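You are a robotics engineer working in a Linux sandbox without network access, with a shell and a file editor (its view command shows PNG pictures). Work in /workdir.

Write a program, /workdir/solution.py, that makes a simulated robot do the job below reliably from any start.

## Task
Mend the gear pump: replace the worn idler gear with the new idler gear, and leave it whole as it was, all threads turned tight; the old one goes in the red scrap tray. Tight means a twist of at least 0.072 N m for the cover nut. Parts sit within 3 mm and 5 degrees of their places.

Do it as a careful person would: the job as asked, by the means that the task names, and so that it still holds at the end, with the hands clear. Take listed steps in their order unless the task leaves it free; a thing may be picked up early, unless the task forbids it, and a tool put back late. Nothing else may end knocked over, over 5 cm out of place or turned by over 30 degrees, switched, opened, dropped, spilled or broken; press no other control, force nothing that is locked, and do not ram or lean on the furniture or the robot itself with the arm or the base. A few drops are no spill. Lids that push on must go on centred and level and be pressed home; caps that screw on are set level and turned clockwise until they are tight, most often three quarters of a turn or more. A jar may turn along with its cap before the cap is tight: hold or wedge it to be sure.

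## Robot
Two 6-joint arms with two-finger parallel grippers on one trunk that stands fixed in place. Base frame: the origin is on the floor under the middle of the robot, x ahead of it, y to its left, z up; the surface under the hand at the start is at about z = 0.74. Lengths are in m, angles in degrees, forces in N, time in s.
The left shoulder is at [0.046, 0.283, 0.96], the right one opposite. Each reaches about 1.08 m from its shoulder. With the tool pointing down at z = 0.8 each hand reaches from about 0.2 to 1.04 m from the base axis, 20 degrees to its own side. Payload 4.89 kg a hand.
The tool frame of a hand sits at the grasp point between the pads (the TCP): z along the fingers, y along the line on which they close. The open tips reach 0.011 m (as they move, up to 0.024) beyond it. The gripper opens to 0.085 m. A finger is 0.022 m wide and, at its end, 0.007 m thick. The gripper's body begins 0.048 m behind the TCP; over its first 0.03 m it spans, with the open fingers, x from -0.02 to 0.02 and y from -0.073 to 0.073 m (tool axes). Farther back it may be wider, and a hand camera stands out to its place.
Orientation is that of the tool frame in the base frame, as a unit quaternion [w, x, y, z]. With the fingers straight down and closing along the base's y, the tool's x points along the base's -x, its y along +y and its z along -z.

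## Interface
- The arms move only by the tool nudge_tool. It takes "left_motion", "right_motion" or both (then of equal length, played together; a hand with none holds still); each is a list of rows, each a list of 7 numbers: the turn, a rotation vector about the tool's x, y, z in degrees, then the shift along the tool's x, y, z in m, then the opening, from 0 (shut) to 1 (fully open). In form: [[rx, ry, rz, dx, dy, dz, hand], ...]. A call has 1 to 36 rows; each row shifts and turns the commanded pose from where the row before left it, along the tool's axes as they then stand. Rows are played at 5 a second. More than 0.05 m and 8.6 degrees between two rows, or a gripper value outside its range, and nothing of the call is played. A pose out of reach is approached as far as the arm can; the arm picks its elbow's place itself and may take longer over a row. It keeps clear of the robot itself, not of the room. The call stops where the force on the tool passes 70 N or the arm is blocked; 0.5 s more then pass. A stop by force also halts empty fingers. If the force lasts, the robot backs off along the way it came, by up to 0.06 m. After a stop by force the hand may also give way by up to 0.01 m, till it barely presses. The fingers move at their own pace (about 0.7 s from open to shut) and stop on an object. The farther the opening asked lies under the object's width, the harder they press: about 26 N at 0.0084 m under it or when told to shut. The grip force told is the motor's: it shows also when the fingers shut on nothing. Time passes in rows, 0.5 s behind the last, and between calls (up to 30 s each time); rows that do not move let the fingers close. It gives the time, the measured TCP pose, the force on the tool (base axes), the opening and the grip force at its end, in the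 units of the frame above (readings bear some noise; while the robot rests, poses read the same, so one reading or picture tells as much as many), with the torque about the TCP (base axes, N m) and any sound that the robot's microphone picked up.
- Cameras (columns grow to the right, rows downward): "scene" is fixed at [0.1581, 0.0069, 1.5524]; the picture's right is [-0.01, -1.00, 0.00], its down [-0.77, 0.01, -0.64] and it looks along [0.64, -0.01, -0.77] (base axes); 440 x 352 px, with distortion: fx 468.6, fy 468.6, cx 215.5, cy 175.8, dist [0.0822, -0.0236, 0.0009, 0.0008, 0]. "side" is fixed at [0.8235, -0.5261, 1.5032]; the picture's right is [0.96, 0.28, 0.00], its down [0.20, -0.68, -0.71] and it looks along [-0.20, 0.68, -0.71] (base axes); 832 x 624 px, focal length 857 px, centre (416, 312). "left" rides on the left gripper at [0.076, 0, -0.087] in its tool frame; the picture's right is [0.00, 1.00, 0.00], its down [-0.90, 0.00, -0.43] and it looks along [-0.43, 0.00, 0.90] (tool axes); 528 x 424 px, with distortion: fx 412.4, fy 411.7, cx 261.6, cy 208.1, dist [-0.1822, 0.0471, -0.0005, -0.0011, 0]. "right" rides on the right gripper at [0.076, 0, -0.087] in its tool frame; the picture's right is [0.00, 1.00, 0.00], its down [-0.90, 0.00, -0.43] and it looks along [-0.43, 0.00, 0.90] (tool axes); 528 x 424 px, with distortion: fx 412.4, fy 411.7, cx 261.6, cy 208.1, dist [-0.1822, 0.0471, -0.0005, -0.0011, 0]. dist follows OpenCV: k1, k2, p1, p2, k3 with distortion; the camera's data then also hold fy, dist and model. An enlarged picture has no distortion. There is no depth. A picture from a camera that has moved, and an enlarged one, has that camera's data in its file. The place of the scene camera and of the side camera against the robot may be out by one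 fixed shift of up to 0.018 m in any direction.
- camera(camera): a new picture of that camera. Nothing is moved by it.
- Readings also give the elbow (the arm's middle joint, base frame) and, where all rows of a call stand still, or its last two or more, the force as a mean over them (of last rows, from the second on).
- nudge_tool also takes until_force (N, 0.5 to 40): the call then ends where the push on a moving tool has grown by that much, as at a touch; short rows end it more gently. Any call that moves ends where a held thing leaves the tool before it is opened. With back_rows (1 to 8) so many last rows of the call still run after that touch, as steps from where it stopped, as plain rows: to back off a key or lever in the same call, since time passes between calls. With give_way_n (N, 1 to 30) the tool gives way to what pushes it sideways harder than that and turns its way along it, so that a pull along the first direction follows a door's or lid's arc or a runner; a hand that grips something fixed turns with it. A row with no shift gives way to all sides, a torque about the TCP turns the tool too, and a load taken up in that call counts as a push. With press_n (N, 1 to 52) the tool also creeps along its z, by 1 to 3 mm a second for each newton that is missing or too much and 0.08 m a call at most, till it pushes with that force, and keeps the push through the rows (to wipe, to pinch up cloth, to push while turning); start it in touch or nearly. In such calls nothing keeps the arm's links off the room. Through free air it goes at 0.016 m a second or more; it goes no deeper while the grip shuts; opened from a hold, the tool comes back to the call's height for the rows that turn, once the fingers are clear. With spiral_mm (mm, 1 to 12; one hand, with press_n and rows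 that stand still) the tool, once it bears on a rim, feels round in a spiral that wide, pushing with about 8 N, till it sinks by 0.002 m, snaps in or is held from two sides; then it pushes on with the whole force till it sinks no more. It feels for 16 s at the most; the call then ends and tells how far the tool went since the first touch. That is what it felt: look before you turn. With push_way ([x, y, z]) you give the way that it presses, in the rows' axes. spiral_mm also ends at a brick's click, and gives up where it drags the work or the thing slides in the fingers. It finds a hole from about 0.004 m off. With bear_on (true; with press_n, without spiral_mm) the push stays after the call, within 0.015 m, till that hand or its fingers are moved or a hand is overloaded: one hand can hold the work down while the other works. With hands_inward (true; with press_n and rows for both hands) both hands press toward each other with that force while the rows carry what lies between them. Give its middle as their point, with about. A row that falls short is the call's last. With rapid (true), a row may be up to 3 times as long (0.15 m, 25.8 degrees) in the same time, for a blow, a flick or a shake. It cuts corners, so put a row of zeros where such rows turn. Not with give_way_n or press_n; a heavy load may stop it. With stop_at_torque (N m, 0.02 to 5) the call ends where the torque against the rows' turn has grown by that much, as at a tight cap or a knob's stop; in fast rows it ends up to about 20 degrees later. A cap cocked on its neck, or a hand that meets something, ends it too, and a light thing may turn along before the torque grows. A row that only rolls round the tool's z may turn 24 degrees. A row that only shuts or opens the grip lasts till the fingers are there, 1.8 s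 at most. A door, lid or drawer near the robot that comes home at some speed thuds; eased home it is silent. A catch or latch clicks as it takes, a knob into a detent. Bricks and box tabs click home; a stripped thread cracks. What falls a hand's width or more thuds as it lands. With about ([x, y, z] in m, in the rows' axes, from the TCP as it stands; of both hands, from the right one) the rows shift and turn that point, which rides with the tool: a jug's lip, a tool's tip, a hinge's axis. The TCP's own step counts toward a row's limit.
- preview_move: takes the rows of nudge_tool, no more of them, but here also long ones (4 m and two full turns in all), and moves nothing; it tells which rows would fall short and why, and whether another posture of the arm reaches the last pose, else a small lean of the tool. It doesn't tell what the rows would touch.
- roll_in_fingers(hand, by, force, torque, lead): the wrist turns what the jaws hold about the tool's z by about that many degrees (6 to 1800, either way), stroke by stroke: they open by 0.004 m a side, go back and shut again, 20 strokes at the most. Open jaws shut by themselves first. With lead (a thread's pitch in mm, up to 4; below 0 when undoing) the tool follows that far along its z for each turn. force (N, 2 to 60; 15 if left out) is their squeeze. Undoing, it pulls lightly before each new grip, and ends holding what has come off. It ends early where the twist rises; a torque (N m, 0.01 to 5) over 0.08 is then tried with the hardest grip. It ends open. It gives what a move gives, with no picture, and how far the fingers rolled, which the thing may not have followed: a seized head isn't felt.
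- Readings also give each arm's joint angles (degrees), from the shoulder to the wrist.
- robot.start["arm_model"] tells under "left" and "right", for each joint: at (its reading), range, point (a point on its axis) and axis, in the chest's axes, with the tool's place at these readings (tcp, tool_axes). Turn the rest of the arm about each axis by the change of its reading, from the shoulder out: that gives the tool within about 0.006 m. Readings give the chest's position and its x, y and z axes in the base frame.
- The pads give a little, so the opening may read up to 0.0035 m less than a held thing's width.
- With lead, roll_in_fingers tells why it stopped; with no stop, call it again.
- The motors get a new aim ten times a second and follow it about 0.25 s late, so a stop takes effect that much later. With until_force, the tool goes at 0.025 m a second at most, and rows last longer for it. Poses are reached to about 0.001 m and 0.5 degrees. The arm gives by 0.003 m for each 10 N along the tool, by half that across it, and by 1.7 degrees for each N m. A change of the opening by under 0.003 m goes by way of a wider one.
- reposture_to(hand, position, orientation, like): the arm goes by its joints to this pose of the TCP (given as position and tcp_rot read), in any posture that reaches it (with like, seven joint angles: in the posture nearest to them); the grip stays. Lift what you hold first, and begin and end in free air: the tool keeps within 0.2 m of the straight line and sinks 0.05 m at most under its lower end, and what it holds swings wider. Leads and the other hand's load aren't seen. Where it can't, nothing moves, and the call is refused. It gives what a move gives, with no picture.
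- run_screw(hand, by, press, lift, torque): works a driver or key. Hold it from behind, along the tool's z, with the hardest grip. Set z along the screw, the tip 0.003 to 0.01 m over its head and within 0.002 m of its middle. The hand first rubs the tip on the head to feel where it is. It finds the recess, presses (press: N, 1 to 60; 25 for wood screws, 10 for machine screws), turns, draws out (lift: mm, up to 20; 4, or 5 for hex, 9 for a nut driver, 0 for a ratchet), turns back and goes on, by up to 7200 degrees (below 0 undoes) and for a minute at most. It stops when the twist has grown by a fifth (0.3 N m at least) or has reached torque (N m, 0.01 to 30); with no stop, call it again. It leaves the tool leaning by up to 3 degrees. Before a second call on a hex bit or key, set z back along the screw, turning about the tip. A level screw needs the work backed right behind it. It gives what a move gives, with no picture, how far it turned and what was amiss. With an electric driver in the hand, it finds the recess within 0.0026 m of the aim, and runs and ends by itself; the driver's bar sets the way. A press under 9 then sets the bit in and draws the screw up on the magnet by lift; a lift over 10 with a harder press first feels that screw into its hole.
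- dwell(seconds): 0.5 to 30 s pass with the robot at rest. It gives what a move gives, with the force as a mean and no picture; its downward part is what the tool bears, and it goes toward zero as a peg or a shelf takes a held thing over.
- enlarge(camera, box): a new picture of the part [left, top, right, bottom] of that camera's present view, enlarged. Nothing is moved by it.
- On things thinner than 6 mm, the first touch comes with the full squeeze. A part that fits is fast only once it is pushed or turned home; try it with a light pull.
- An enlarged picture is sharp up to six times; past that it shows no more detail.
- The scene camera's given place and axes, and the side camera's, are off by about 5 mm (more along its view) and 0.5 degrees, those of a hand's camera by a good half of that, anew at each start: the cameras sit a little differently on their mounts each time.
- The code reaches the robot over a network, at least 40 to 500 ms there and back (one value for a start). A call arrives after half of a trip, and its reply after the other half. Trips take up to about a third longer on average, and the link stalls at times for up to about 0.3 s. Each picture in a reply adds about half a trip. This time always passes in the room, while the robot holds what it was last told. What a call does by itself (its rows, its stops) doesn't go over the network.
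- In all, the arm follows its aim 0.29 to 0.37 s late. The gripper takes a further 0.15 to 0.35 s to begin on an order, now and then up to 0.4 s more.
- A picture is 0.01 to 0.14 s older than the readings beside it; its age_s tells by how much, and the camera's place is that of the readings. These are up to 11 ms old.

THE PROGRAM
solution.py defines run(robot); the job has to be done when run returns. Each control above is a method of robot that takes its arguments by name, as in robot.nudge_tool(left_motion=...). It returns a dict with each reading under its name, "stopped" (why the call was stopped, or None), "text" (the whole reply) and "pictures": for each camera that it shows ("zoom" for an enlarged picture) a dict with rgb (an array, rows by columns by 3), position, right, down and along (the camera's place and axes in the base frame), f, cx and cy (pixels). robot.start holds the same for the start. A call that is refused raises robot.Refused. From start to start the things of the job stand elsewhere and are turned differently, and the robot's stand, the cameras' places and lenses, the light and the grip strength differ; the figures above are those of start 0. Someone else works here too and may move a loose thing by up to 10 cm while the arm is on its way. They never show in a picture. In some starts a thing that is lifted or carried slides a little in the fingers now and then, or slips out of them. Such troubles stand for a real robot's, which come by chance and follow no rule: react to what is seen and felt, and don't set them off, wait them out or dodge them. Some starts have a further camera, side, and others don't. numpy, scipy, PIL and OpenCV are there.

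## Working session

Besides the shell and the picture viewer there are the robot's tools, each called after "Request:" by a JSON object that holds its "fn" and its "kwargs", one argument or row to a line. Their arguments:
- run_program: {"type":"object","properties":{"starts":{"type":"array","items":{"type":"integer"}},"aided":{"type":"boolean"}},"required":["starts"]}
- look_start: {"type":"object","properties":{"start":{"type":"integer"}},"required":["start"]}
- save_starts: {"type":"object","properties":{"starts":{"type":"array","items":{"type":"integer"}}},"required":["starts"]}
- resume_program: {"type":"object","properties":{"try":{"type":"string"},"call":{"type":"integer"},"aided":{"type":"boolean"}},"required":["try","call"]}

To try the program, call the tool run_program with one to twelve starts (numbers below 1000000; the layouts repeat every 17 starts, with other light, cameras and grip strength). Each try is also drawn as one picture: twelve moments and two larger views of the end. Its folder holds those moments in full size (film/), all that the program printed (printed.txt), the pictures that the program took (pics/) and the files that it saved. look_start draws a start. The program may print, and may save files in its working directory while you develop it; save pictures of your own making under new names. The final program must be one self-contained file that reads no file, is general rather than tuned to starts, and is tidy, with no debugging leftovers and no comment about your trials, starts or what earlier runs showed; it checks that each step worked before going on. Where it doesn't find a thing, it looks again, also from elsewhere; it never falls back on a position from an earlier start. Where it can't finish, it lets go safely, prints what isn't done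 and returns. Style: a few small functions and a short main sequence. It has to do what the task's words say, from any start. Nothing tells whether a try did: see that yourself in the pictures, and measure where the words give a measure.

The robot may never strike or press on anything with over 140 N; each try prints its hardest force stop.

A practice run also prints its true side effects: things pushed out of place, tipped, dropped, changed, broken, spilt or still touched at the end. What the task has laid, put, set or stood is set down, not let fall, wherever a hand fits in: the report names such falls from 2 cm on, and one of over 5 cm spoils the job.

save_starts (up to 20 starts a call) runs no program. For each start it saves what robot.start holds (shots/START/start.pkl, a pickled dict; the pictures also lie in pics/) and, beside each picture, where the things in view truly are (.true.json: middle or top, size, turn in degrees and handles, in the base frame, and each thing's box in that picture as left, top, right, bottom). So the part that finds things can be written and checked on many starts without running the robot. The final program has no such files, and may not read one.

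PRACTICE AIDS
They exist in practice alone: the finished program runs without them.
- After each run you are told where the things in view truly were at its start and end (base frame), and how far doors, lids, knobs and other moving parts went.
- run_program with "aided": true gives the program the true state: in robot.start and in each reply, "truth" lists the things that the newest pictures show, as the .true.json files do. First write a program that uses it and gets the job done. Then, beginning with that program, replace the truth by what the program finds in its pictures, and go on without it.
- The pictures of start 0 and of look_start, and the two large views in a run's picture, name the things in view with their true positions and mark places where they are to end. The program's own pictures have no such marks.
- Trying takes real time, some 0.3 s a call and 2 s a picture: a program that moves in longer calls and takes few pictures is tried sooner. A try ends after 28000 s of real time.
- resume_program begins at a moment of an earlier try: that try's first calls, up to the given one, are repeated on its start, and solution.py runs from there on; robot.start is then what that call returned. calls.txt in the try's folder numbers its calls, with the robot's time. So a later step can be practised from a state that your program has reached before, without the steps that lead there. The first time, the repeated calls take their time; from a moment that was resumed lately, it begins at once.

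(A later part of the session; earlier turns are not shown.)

View /workdir/w/m.png

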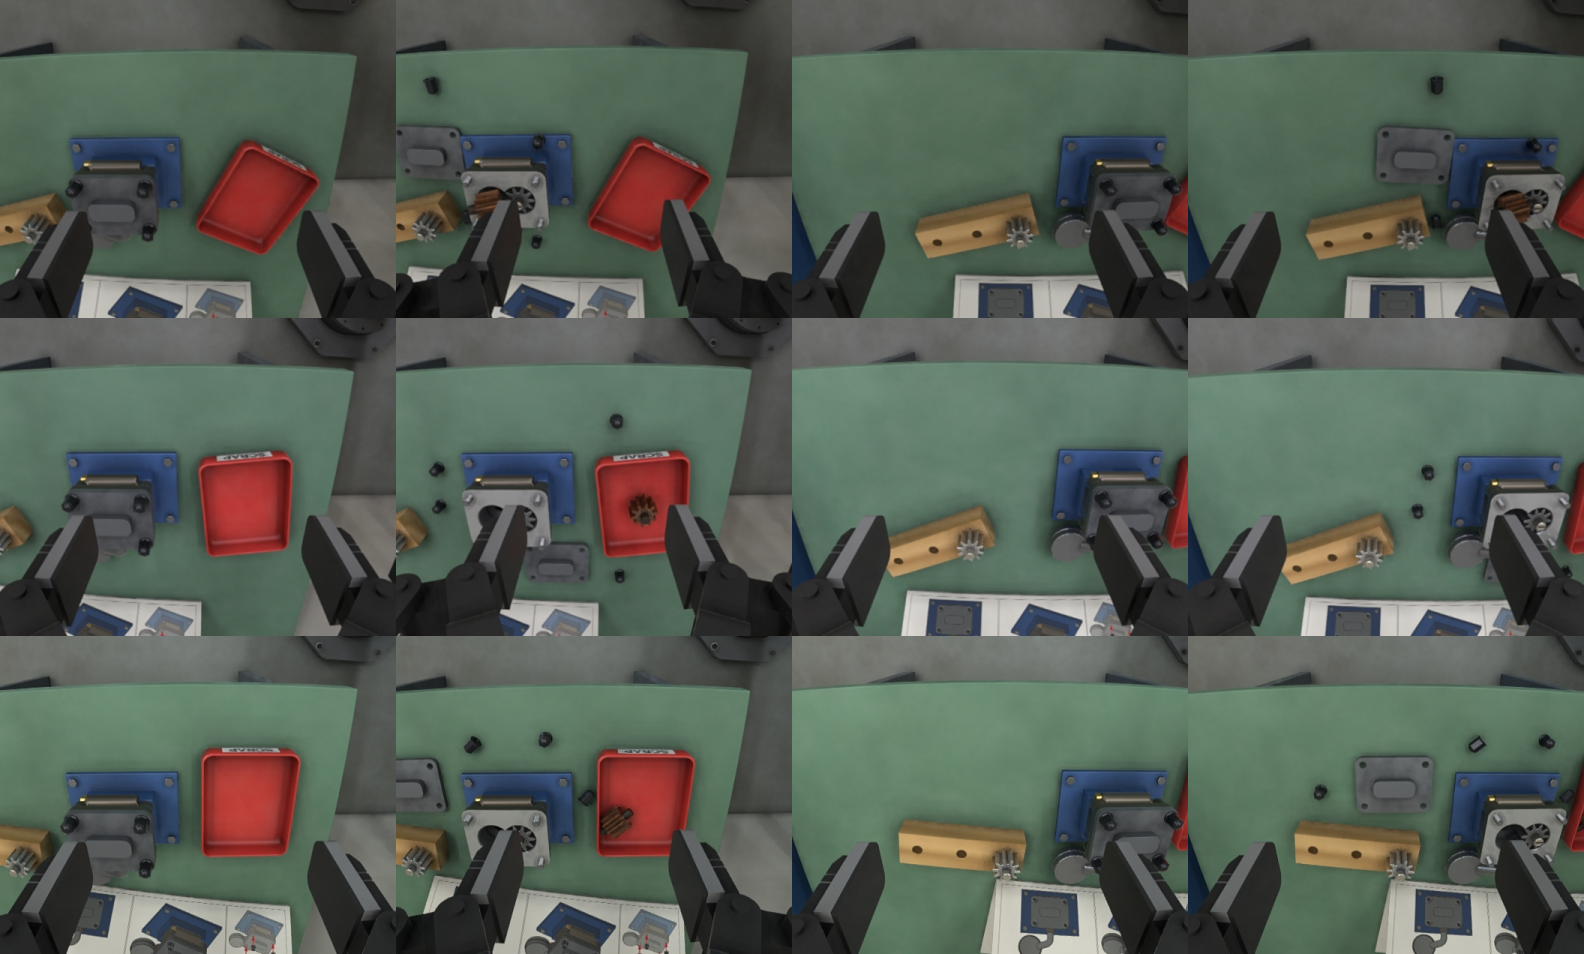

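```bash
cd /workdir && grep -l spiral w/*.py; cat w/e9.py; cat w/r1.py; cat w/raw.py w/model.py | cut -c1-200 | head -60
```

```text
w/r1.py
def run(robot):
    a=Arm(robot,'left'); a.open=1
    P=np.array([0.62,0.362,0.90]); rec=[]
    def e(tag): p=a.pic(); rec.append(dict(tag=tag,cp=a.cp.copy(),cR=a.cR.copy(),p=a.p.copy(),R=a.R.copy(),pic=p,j=a.last['left_joint angles']))
    a.go(P,down(0),still=2); e('go')
    for i in range(7): a.go(a.cp+[0.0003,0,0]); e('x')
    for i in range(7): a.go(a.cp+[0,0.0003,0]); e('y')
    for i in range(4): a.go(a.cp-[0,0.0003,0]); e('-y')
    for y in (-150,-90,-30,30,90,150):
        goy(a,P,y,still=1); e('yaw')
    for y,t in ((120,15),(0,15),(-120,15),(0,-15)):
        goy(a,P,y); R=down(y)@Rot.from_euler('y',t,degrees=True).as_matrix()
        a.go(P-[0,0,0.075]-R[:,2]*0.10,R,still=1); e('tilt')
    pickle.dump(rec,open('rec.pkl','wb'))
def run(robot):
    robot=Rec(robot); a=Arm(robot,'right'); a.opening=0.0
    seat=np.array([0.6336,-0.123,0.8423]); R=pointing_down(9.5)
    rng=np.random.default_rng(0)
    cases=[(0,0,0),(0,0,9),(0,0,18),(0.0015,0,0),(0,0.0025,0),(-0.002,-0.002,12)]
    for dx,dy,yw in cases:
        robot.quiet=True
        a.settle(seat+[dx,dy,0.036],spin(yw)@R); robot.quiet=False
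        log('case',dx,dy,yw,mm(a.position-seat))
        a.play(a.still(20),press_n=5,give_way_n=2)
        log('   short',mm(a.position-seat))
        if a.position[2]-seat[2]>0.005:
            w=[[0,0,d,0,0,0,0] for d in [3]*3+[-3]*6+[3]*3]
            a.play(w*2,press_n=5,give_way_n=2); log('   wiggle',mm(a.position-seat))
        if a.position[2]-seat[2]>0.005:
            a.play(a.still(10),press_n=8,spiral_mm=3); log('   spiral',mm(a.position-seat))
        a.feel(seat[2]+0.04,20,0.004)
        if a.width<0.006: break

np.set_printoptions(precision=4, suppress=True, linewidth=200)
LOG=open('log.txt','w')
def log(*a): print(*a,file=LOG); LOG.flush()
def mm(v): return (np.asarray(v)*1000).round(1)
class Rec:
    def __init__(s,robot): s.robot=robot; s.start={**MODEL,**robot.start}; s.Refused=robot.Refused; s.t=0; s.n=0; s.truth={}; s.quiet=False
    def __getattr__(s,n):
        def f(**kw):
            r=getattr(s.robot,n)(**kw); s.t=r.get('time_s',s.t); s.n+=1; s.fresh=r.get('truth') or []
            for t in s.fresh: s.truth[t['name']]=t
            x=[l for l in r['text'].split('\n') if not l.startswith(('left','right','chest','time','taken')) and 'times;' not in l and 'as much as was asked' not in l]
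            x=[l.replace('; the commanded pose is now the measured one','')[:250] for l in x]
            if n!='camera' and not s.quiet:
                side='left' if 'left_motion' in kw or kw.get('hand')=='left' else 'right'
                R=Rotation.from_quat(np.roll(r[side+'_tcp_rot'],-1)).as_matrix(); yw,ln=yaw_and_lean(R)
                log(f"      #{s.n} t={s.t} n={len(kw.get(side+'_motion',[]))} p={mm(r[side+'_position'])} yaw={yw:.1f} lean={np.degrees(ln[:2]).round(1)} w={r[side+'_gripper_width']*1000:.1f} g={r[sid
            return r
        return f
MODEL={'arm_model': {'left': {'at': [13.17, 4.45, 0.0, 96.54, 100.98, 90.0, 13.17], 'range': [[-170.0, 170.0], [-95.0, 112.0], [0.0, 0.0], [2.0, 164.0], [-66.0, 273.0], [-170.0, 170.0], [-175.0, 175.0
```

```bash
cd /workdir && grep -v '^      #' runs/014_start17/log.txt | head -120; grep -n -A28 '> nut_on' runs/014_start17/log.txt | head -60 | cut -c1-220
```

```text
> find_pump 
= pump [694.4 -40.9 739.9] -44.94 pump cover est-true [0.4 0.1] z 0.827 yaw -45.0 tilt 0
> free_spot (0.1, 0.08) [694.4 -40.9 739.9] 
= spot [164.  -39.8   0. ] -53
> nut_off (0.04, 0.03)
> free_spot  [743.9 -47.9 739.9] 
= spot [-22.5 130.1   0. ] -30
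> unscrew (0.04, 0.03)
> take [743.9 -47.9 825.9]  0.013 0 0.0025
= took [ 0.5 -0.  25.7] 0.0129 cover nut est-true [-0.1  0.1] z 0.836 yaw -45.0 tilt 0
> carry [770.4  67.1 739.9]  0.11599999999999999
> lower [770.4  67.1 739.9]  0.012
= lowered 1.4 [-0.6  0.1]
> let_go
> nut_off (-0.04, -0.03)
> free_spot  [644.9 -33.8 739.9] 
= spot [-107.5  -39.5    0. ] -60
> unscrew (-0.04, -0.03)
> take [644.9 -33.8 825.9]  0.013 0 0.0025
= took [ 0.5  0.  25.7] 0.0129 cover nut est-true [-0.1  0.2] z 0.836 yaw -45.0 tilt 0
> carry [590.4   7.1 739.9]  0.11599999999999999
> lower [590.4   7.1 739.9]  0.012
= lowered 1.2 [-0.6  0.1]
> let_go
> nut_off (0.04, -0.03)
> free_spot  [701.5 -90.3 739.9] 
= spot [  39.5 -101.9    0. ] 30
> unscrew (0.04, -0.03)
> take [701.5 -90.3 825.9]  0.013 0 0.0025
= took [-0.4  0.  26.6] 0.013 cover nut est-true [ 0.5 -0.3] z 0.836 yaw -45.0 tilt 0
> carry [ 650.4 -140.9  739.9]  0.11599999999999999
> lower [ 650.4 -140.9  739.9]  0.012
= lowered -0.3 [0.1 0.4]
> let_go
> nut_off (-0.04, 0.03)
> free_spot  [687.3   8.6 739.9] 
= spot [-67.8 107.5   0. ] 90
> unscrew (-0.04, 0.03)
> take [687.3   8.6 825.9]  0.013 0 0.0025
= took [-0.6 -0.  25.8] 0.0126 cover nut est-true [ 0.3 -0.4] z 0.836 yaw -45.0 tilt 0
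> carry [722.4  83.1 739.9]  0.11599999999999999
> lower [722.4  83.1 739.9]  0.012
= lowered 0.5 [0.4 0.5]
> let_go
> cover_off [ 782.4 -184.9  739.9]
> take [694.4 -40.9 817.9]  0.023 0.008
= took [-0.6  0.  32.7] 0.0227 pump cover est-true [0.4 0.1] z 0.828 yaw -45.0 tilt 0
> carry [ 782.4 -184.9  739.9]  0.11199999999999999
> lower [ 782.4 -184.9  739.9]  0.012 6
= lowered -0.4 [0.7 1. ]
> let_go
> worn_side
= side 1
> scrap_gear 1
> take [705.4 -51.8 777.9]  0.012 0.04
= took [ 0.1 -0.  64.8] 0.0118 worn idler gear est-true [-0.6  0.2] z 0.804 yaw -27.0 tilt 0
> carry [591.4 107.2 743.9]  0.10999999999999999
> lower [592.5 114.2 743.9]  0.012
= lowered 0.3 [-0.1  0.1]
> let_go
> new_gear 1
> take [833.5 -88.4 763.9]  0.012 0.04
= took [-0.3 -0.  64.9] 0.012 new idler gear est-true [-0.5 -0.4] z 0.79 yaw -29.0 tilt 0
> carry [705.4 -51.8 777.9]  0.10999999999999999
> lower [705.4 -51.8 777.9]  0.04 6
= lowered -0.2 [-0.2 -0.8]
> let_go
> cover_on [ 782.4 -184.9  739.9]
> take [ 782.9 -183.9  739.9]  0.023 0.008
= took [ 0.3  0.  32.7] 0.0226 pump cover est-true [-0.1  0.1] z 0.75 yaw -45.0 tilt 0
> carry [694.4 -40.9 817.9]  0.11199999999999999
> lower [694.4 -40.9 817.9]  0.03 10
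= lowered 0.0 [ 0.1 -0.2]
> let_go
= cover seen [-0.   0.2 -0.2] [-0.   -0.12 -0.14] 0.7116182572614108
> nut_on (-0.04, 0.03) [722.4  83.1 739.9] 117.94602089352307
> take [723.   83.6 739.9]  0.013 0 0.0025
= took [-0.3 -0.  25.9] 0.0125 cover nut est-true [-0.   0.6] z 0.75 yaw -152.0 tilt 0
> carry [687.3   8.6 825.9]  0.11599999999999999
> lower [687.3   8.6 825.9]  0.02
= lowered 6.9 [-0.4  0.2]
> let_go
= nut fit [0.5 0.3 9.4] [ 0. -0.  1.] 0.3 [0.6 0.4 9. ] -1 0.34
> nut_on (0.04, -0.03) [ 650.4 -140.9  739.9] 43.45977774456433
> take [ 650.2 -140.5  739.9]  0.013 0 0.0025
= took [-0.2  0.  26. ] 0.0129 cover nut est-true [0.2 0.5] z 0.75 yaw 133.0 tilt 0
> carry [701.5 -90.3 825.9]  0.11599999999999999
> lower [701.5 -90.3 825.9]  0.02
= lowered 6.6 [-0.6  0. ]
> let_go
= nut fit [-0.2  0.3  9. ] [ 0.   -0.01  1.  ] 0.24 [-0.2  0.3  9. ] 0 0.26
> nut_on (-0.04, -0.03) [590.4   7.1 739.9] -32.5065020805051
> take [590.7   7.  739.9]  0.013 0 0.0025
= took [ 0.5  0.  25.9] 0.0131 cover nut est-true [0.7 1. ] z 0.75 yaw 58.0 tilt 0
> carry [644.9 -33.8 825.9]  0.11599999999999999
> lower [644.9 -33.8 825.9]  0.02
= lowered 7.2 [-0.2  0.1]
> let_go
= nut fit [1.1 0.6 6.8] [0.18 0.07 0.98] 0.37 [ 0.3 -0.1  9. ] 11 0.85
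> nut_on (0.04, 0.03) [770.4  67.1 739.9] -4.513012316242943
> take [770.6  67.3 739.9]  0.013 0 0.0025
= took [-0.3 -0.  26.5] 0.0128 cover nut est-true [0.6 0.3] z 0.75 yaw 86.0 tilt 0
> carry [743.9 -47.9 825.9]  0.11599999999999999
> lower [743.9 -47.9 825.9]  0.02
= lowered 6.8 [-0.5  0.1]
> let_go
= nut fit [0.2 0.2 9.1] [0.01 0.   1.  ] 0.28 [0.2 0.2 9. ] -1 0.28
324:> nut_on (-0.04, 0.03) [722.4  83.1 739.9] 117.94602089352307
325-      #249 t=546.7 n=9 p=[696.2  67.6 883.9] yaw=28.0 lean=[-0.3 -0.3] w=60.0 g=0.1 F=[0.1, 0.54, 0.14] T=-0.03  
326-      #250 picture
327-      #251 t=550.1 n=10 p=[749.   67.6 885.4] yaw=147.6 lean=[-0.3  0.2] w=85.0 g=0.0 F=[-0.05, 0.08, 0.19] T=-0.02  
328-      #252 picture
329-> take [723.   83.6 739.9]  0.013 0 0.0025
330-      #253 t=553.3 n=6 p=[722.3  83.4 885.1] yaw=117.9 lean=[0.1 0.1] w=22.1 g=0.1 F=[-0.25, 0.31, -0.25] T=0.02  
331-      #254 t=555.0 n=5 p=[722.5  82.7 787.3] yaw=117.9 lean=[0.1 0.1] w=22.1 g=0.0 F=[0.13, 0.12, -0.51] T=0.0  
332-      #255 t=556.3 n=3 p=[723.1  83.8 787.7] yaw=117.9 lean=[0.1 0.1] w=22.1 g=0.1 F=[0.08, 0.23, -0.13] T=-0.02  
333-      #256 t=559.8 n=15 p=[723.9  83.9 763.9] yaw=117.9 lean=[0.1 0.1] w=22.1 g=0.0 F=[-0.8, 0.7, 0.9] T=0.01 {'until_force': 3} 
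334-      #257 t=561.1 n=3 p=[723.1  83.3 766. ] yaw=117.9 lean=[0.1 0.1] w=22.1 g=0.1 F=[-0.04, -0.17, -0.01] T=-0.01  
335-      #258 t=562.4 n=1 p=[723.   83.3 766.2] yaw=117.9 lean=[0.1 0.1] w=12.5 g=20.3 F=[-0.02, -0.1, 0.29] T=-0.01  
336-= took [-0.3 -0.  25.9] 0.0125 cover nut est-true [-0.   0.6] z 0.75 yaw -152.0 tilt 0
337-> carry [687.3   8.6 825.9]  0.11599999999999999
338-      #259 t=564.1 n=5 p=[722.3  83.4 881.1] yaw=117.9 lean=[0.1 0.1] w=12.5 g=20.8 F=[-0.28, -0.4, 0.31] T=-0.03  
339-      #260 t=566.2 n=7 p=[687.3   8.4 881.8] yaw=174.3 lean=[-0.1 -0.3] w=12.5 g=21.1 F=[0.18, 0.02, -0.2] T=0.03  
340-> lower [687.3   8.6 825.9]  0.02
341-      #261 t=567.5 n=3 p=[687.1   9.2 871.8] yaw=174.2 lean=[-0.1 -0.3] w=12.5 g=20.9 F=[0.49, 0.2, -0.27] T=0.0  
342-      #262 t=568.8 n=3 p=[687.5   8.1 871.9] yaw=174.2 lean=[0.1 0.3] w=12.5 g=20.9 F=[-0.17, -0.26, -0.01] T=0.0  
343-      #263 t=571.5 n=17 p=[687.3   8.7 858.7] yaw=174.2 lean=[0.1 0.3] w=12.5 g=21.2 F=[0.9, -0.3, 0.3] T=-0.03 {'until_force': 4} 
344-= lowered 6.9 [-0.4  0.2]
345-      #264 t=573.1 n=1 p=[687.3   8.7 858.7] yaw=174.2 lean=[0.1 0.3] w=12.5 g=11.8 F=[0.08, 0.13, 0.21] T=0.04  
346-      #265 t=574.4 n=3 p=[687.3   8.7 858.7] yaw=174.2 lean=[0.1 0.2] w=12.5 g=12.7 F=[0.1, 0.03, 2.29] T=0.0  
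347-      #266 t=577.7 n=13 p=[687.3   8.6 857.7] yaw=-126.0 lean=[-0.2  0.2] w=12.5 g=12.3 F=[0.0, 0.2, 2.7] T=0.03 {'stop_at_torque': 0.11} 
348-      #267 t=579.5 n=7 p=[687.3   8.5 857.7] yaw=-125.7 lean=[-0.1  0.2] w=12.5 g=12.4 F=[-0.3, 0.5, -0.5] T=-0.01 {'until_force': 6} 
349-      #268 t=584.0 n=17 p=[687.3   8.5 858. ] yaw=174.0 lean=[-0.2  0. ] w=21.7 g=0.0 F=[-0.26, -0.34, 0.09] T=0.0  
350-      #269 t=585.9 n=1 p=[687.3   8.7 858. ] yaw=174.5 lean=[-0.2  0. ] w=12.9 g=12.6 F=[0.13, 0.31, 0.01] T=0.0  
351-      #270 t=589.2 n=13 p=[687.2   8.5 856.9] yaw=-125.7 lean=[ 0.  -0.3] w=12.9 g=12.6 F=[-1.8, -1.3, 2.2] T=0.01 {'stop_at_torque': 0.11} 
352-      #271 t=593.9 n=17 p=[688.    9.2 856.2] yaw=174.2 lean=[-0.1  0. ] w=21.5 g=0.1 F=[-0.11, -0.15, -0.13] T=0.04  
--
376:> nut_on (0.04, -0.03) [ 650.4 -140.9  739.9] 43.45977774456433
377-      #293 t=656.5 n=12 p=[ 621.3 -149.   884.4] yaw=13.6 lean=[-0.   0.1] w=60.8 g=0.1 F=[-0.42, -0.63, -0.11] T=0.0  
378-      #294 picture
379-      #295 t=659.7 n=10 p=[ 673.5 -162.   884.7] yaw=133.3 lean=[-0.1  0.2] w=85.5 g=0.1 F=[0.01, -0.05, -0.22] T=-0.01  
380-      #296 picture
381-> take [ 650.2 -140.5  739.9]  0.013 0 0.0025
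382-      #297 t=663.2 n=8 p=[ 649.8 -141.   885.2] yaw=43.8 lean=[ 0.1 -0.1] w=21.7 g=0.1 F=[-0.15, -0.01, 0.17] T=0.01  
383-      #298 t=664.9 n=5 p=[ 650.5 -140.6  787.6] yaw=43.8 lean=[ 0.  -0.1] w=21.7 g=0.0 F=[0.31, 0.16, -0.15] T=0.02  
384-      #299 t=668.3 n=15 p=[ 650.3 -140.9  764. ] yaw=43.8 lean=[ 0.  -0.1] w=21.7 g=0.2 F=[0.5, 0.6, 0.7] T=0.0 {'until_force': 3} 
385-      #300 t=669.6 n=3 p=[ 650.2 -140.9  766.2] yaw=43.3 lean=[ 0.  -0.1] w=21.7 g=0.0 F=[-0.37, 0.14, -0.22] T=-0.03  
386-      #301 t=670.9 n=1 p=[ 650.2 -140.9  766.2] yaw=43.3 lean=[ 0.  -0.1] w=12.9 g=20.6 F=[0.01, -0.18, 0.09] T=0.02  
387-= took [-0.2  0.  26. ] 0.0129 cover nut est-true [0.2 0.5] z 0.75 yaw 133.0 tilt 0
388-> carry [701.5 -90.3 825.9]  0.11599999999999999
389-      #302 t=672.6 n=5 p=[ 649.6 -140.6  881.9] yaw=43.3 lean=[ 0.  -0.1] w=12.9 g=21.0 F=[-0.4, 0.04, 0.38] T=0.01  
390-      #303 t=675.1 n=9 p=[702.4 -90.3 881.5] yaw=166.6 lean=[-0.  -0.2] w=12.9 g=21.3 F=[0.18, -0.21, -0.42] T=0.03  
391-> lower [701.5 -90.3 825.9]  0.02
392-      #304 t=676.4 n=3 p=[702.1 -89.6 872. ] yaw=166.4 lean=[-0.  -0.2] w=12.9 g=21.1 F=[0.06, 0.17, -0.36] T=0.02  
393-      #305 t=677.7 n=3 p=[701.5 -90.6 871.2] yaw=166.3 lean=[-0.3  0.3] w=12.9 g=20.7 F=[-0.04, 0.11, -0.25] T=0.03  
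394-      #306 t=680.4 n=17 p=[701.3 -90.3 858.5] yaw=166.3 lean=[-0.2  0.4] w=12.9 g=20.9 F=[0.6, 0.4, -0.3] T=0.0 {'until_force': 4} 
395-= lowered 6.6 [-0.6  0. ]
396-      #307 t=682.0 n=1 p=[701.3 -90.3 858.5] yaw=166.3 lean=[-0.2  0.4] w=12.9 g=12.9 F=[-0.2, -0.22, 0.2] T=0.01  
397-      #308 t=683.3 n=3 p=[701.2 -90.3 858.5] yaw=166.3 lean=[-0.2  0.3] w=12.9 g=13.0 F=[-0.21, -0.33, 2.5] T=-0.03  
398-      #309 t=686.6 n=13 p=[701.6 -90.5 857.6] yaw=-133.6 lean=[-0.2  0.2] w=12.9 g=12.5 F=[0.0, 0.2, 2.6] T=0.03 {'stop_at_torque': 0.11} 
399-      #310 t=688.4 n=7 p=[701.6 -90.4 857.7] yaw=-133.4 lean=[-0.2  0.2] w=12.9 g=12.6 F=[-0.2, -0.4, -0.8] T=-0.01 {'until_force': 6} 
400-      #311 t=692.9 n=17 p=[701.6 -90.2 857.7] yaw=166.6 lean=[ 0.2 -0.1] w=21.7 g=0.1 F=[-0.26, -0.12, -0.39] T=0.01  
401-      #312 t=694.8 n=1 p=[701.5 -90.4 857.7] yaw=166.6 lean=[ 0.2 -0.1] w=12.6 g=12.7 F=[-0.19, -0.33, 0.05] T=-0.01  
402-      #313 t=698.1 n=13 p=[701.3 -90.5 856.7] yaw=-133.5 lean=[ 0. -0.] w=12.6 g=12.1 F=[0.2, -0.3, 0.2] T=0.01 {'stop_at_torque': 0.11} 
403-      #314 t=702.4 n=17 p=[701.2 -90.3 856.2] yaw=166.6 lean=[ 0. -0.] w=21.4 g=0.0 F=[-0.12, 0.21, 0.08] T=-0.01  
404-      #315 t=704.3 n=1 p=[701.2 -90.3 856.6] yaw=166.6 lean=[ 0. -0.] w=12.9 g=12.7 F=[-0.05, -0.3, 1.68] T=-0.01  
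--
```

```bash
cd /workdir && for d in runs/014_*; do echo $d $(grep -A14 '> cover_on' $d/log.txt | grep -c .) ; awk '/> cover_on/{f=1} f&&/= lowered|= cover seen|!!!/{print} /> nut_on/{f=0}' $d/log.txt | cut -c1-150; done; awk '/> cover_on/{f=1} f{print} /> nut_on/{f=0}' runs/014_start24/log.txt | cut -c1-200 | head -30
```

```text
runs/014_start0 15
= lowered 0.3 [-0.6  0.5]
= cover seen [ 0.  -0.2  0. ] [-0.    0.04  0.32] 0.7157676348547718
runs/014_start10 15
runs/014_start17 15
= lowered 0.0 [ 0.1 -0.2]
= cover seen [-0.   0.2 -0.2] [-0.   -0.12 -0.14] 0.7116182572614108
runs/014_start2 0
runs/014_start20 0
runs/014_start24 15
= lowered 13.3 [0.8 0.8]
= cover seen [-0.2 -0.1 -0. ] [-0.   -0.06 -0.01] 0.7282157676348547
runs/014_start25 15
= lowered -0.4 [0.4 0.7]
= cover seen [ 0.1  0.  -0.5] [ 0.   -0.52  0.16] 0.7053941908713693
runs/014_start28 15
= lowered -0.9 [ 1.  -0.6]
= cover seen [ 0.2  0.1 -1.1] [-0.   -0.29 -0.39] 0.7157676348547718
runs/014_start29 0
runs/014_start32 0
runs/014_start6 15
= lowered 0.0 [-0.7 -0.1]
= cover seen [-0.1  0.1 -0.2] [ 0.   -0.11  0.12] 0.7489626556016598
runs/014_start8 15
= lowered 10.3 [0.7 0.3]
= cover seen [2.2 0.  1.3] [ 0.   -1.07 -0.08] 0.533195020746888
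> cover_on [ 775.1 -188.2  739.5]
      #256 t=544.6 n=8 p=[ 752.4 -163.5  885.2] yaw=-45.0 lean=[0.3 0.1] w=60.2 g=0.0 F=[-0.05, 0.26, -0.26] T=-0.02  
      #257 picture
> take [ 774.7 -188.9  739.5]  0.023 0.008
      #258 t=546.8 n=4 p=[ 773.  -188.1  886.8] yaw=-45.0 lean=[-0.1 -0.1] w=31.8 g=0.0 F=[0.48, -0.36, 0.02] T=0.03  
      #259 t=548.5 n=5 p=[ 774.8 -190.2  796.9] yaw=-44.4 lean=[-0.1 -0.1] w=31.8 g=0.1 F=[0.41, 0.12, -0.35] T=0.0  
      #260 t=549.8 n=3 p=[ 775.4 -188.2  794.9] yaw=-44.4 lean=[-0.1 -0.1] w=31.8 g=0.0 F=[-0.32, -0.08, 0.01] T=0.0  
      #261 t=551.1 n=3 p=[ 775.4 -188.2  795. ] yaw=-44.9 lean=[-0.1  0. ] w=31.8 g=0.0 F=[-0.22, 0.32, 0.22] T=-0.01  
      #262 t=552.4 n=3 p=[ 775.1 -189.2  795. ] yaw=-44.9 lean=[-0.1  0. ] w=31.8 g=0.1 F=[0.0, 0.11, -0.04] T=-0.02  
      #263 t=555.8 n=15 p=[ 774.5 -189.3  771.3] yaw=-44.9 lean=[-0.1  0. ] w=31.8 g=0.0 F=[0.2, 0.6, 0.3] T=-0.01 {'until_force': 3} 
      #264 t=557.1 n=3 p=[ 774.5 -189.2  772.3] yaw=-44.9 lean=[-0.1  0. ] w=31.8 g=0.0 F=[-0.05, -0.07, 0.08] T=-0.02  
      #265 t=558.4 n=1 p=[ 774.4 -189.1  772.3] yaw=-44.9 lean=[ 0.3 -0.1] w=22.8 g=31.1 F=[0.0, 0.38, 0.38] T=-0.02  
= took [ 0.1  0.  32.8] 0.0228 pump cover est-true [0.7 0.1] z 0.75 yaw -45.0 tilt 0
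> carry [659.1 -76.2 817.5]  0.11199999999999999
      #266 t=560.1 n=5 p=[ 775.  -189.5  883.8] yaw=-44.9 lean=[ 0.3 -0.1] w=22.8 g=29.8 F=[-0.27, -0.02, -3.88] T=-0.03  
      #267 t=562.2 n=7 p=[657.9 -78.1 885.4] yaw=-45.0 lean=[-0.1  0.3] w=22.8 g=30.8 F=[-0.34, 0.48, -4.79] T=0.0  
      #268 picture
> lower [659.1 -76.2 817.5]  0.03 10
      #269 t=563.8 n=3 p=[659.4 -76.1 879.6] yaw=-45.0 lean=[ 0.2 -0.3] w=22.8 g=31.0 F=[0.16, 0.03, -4.74] T=0.0  
      #270 t=565.1 n=3 p=[659.3 -76.1 879.6] yaw=-45.0 lean=[ 0.1 -0.3] w=22.8 g=30.8 F=[0.14, 0.1, -4.58] T=-0.03  
      #271 t=568.7 n=24 p=[659.9 -75.6 863.6] yaw=-45.0 lean=[ 0.2 -0.2] w=22.8 g=31.0 F=[-1.2, -0.7, -2.3] T=-0.01 {'until_force': 10} 
= lowered 13.3 [0.8 0.8]
> let_go
      #272 t=570.1 n=1 p=[660.2 -74.5 863.7] yaw=-45.0 lean=[-0.3 -0.1] w=34.8 g=0.0 F=[-0.49, -0.48, -0.66] T=0.0  
      #273 t=571.4 n=3 p=[661.1 -73.6 884.7] yaw=-45.0 lean=[-0.1  0.1] w=34.8 g=0.0 F=[-0.15, 0.04, 0.36] T=-0.01  
= cover seen [-0.2 -0.1 -0. ] [-0.   -0.06 -0.01] 0.7282157676348547
> nut_on (-0.04, 0.03) [663.1 131.8 739.5] 93.01276423961482
```

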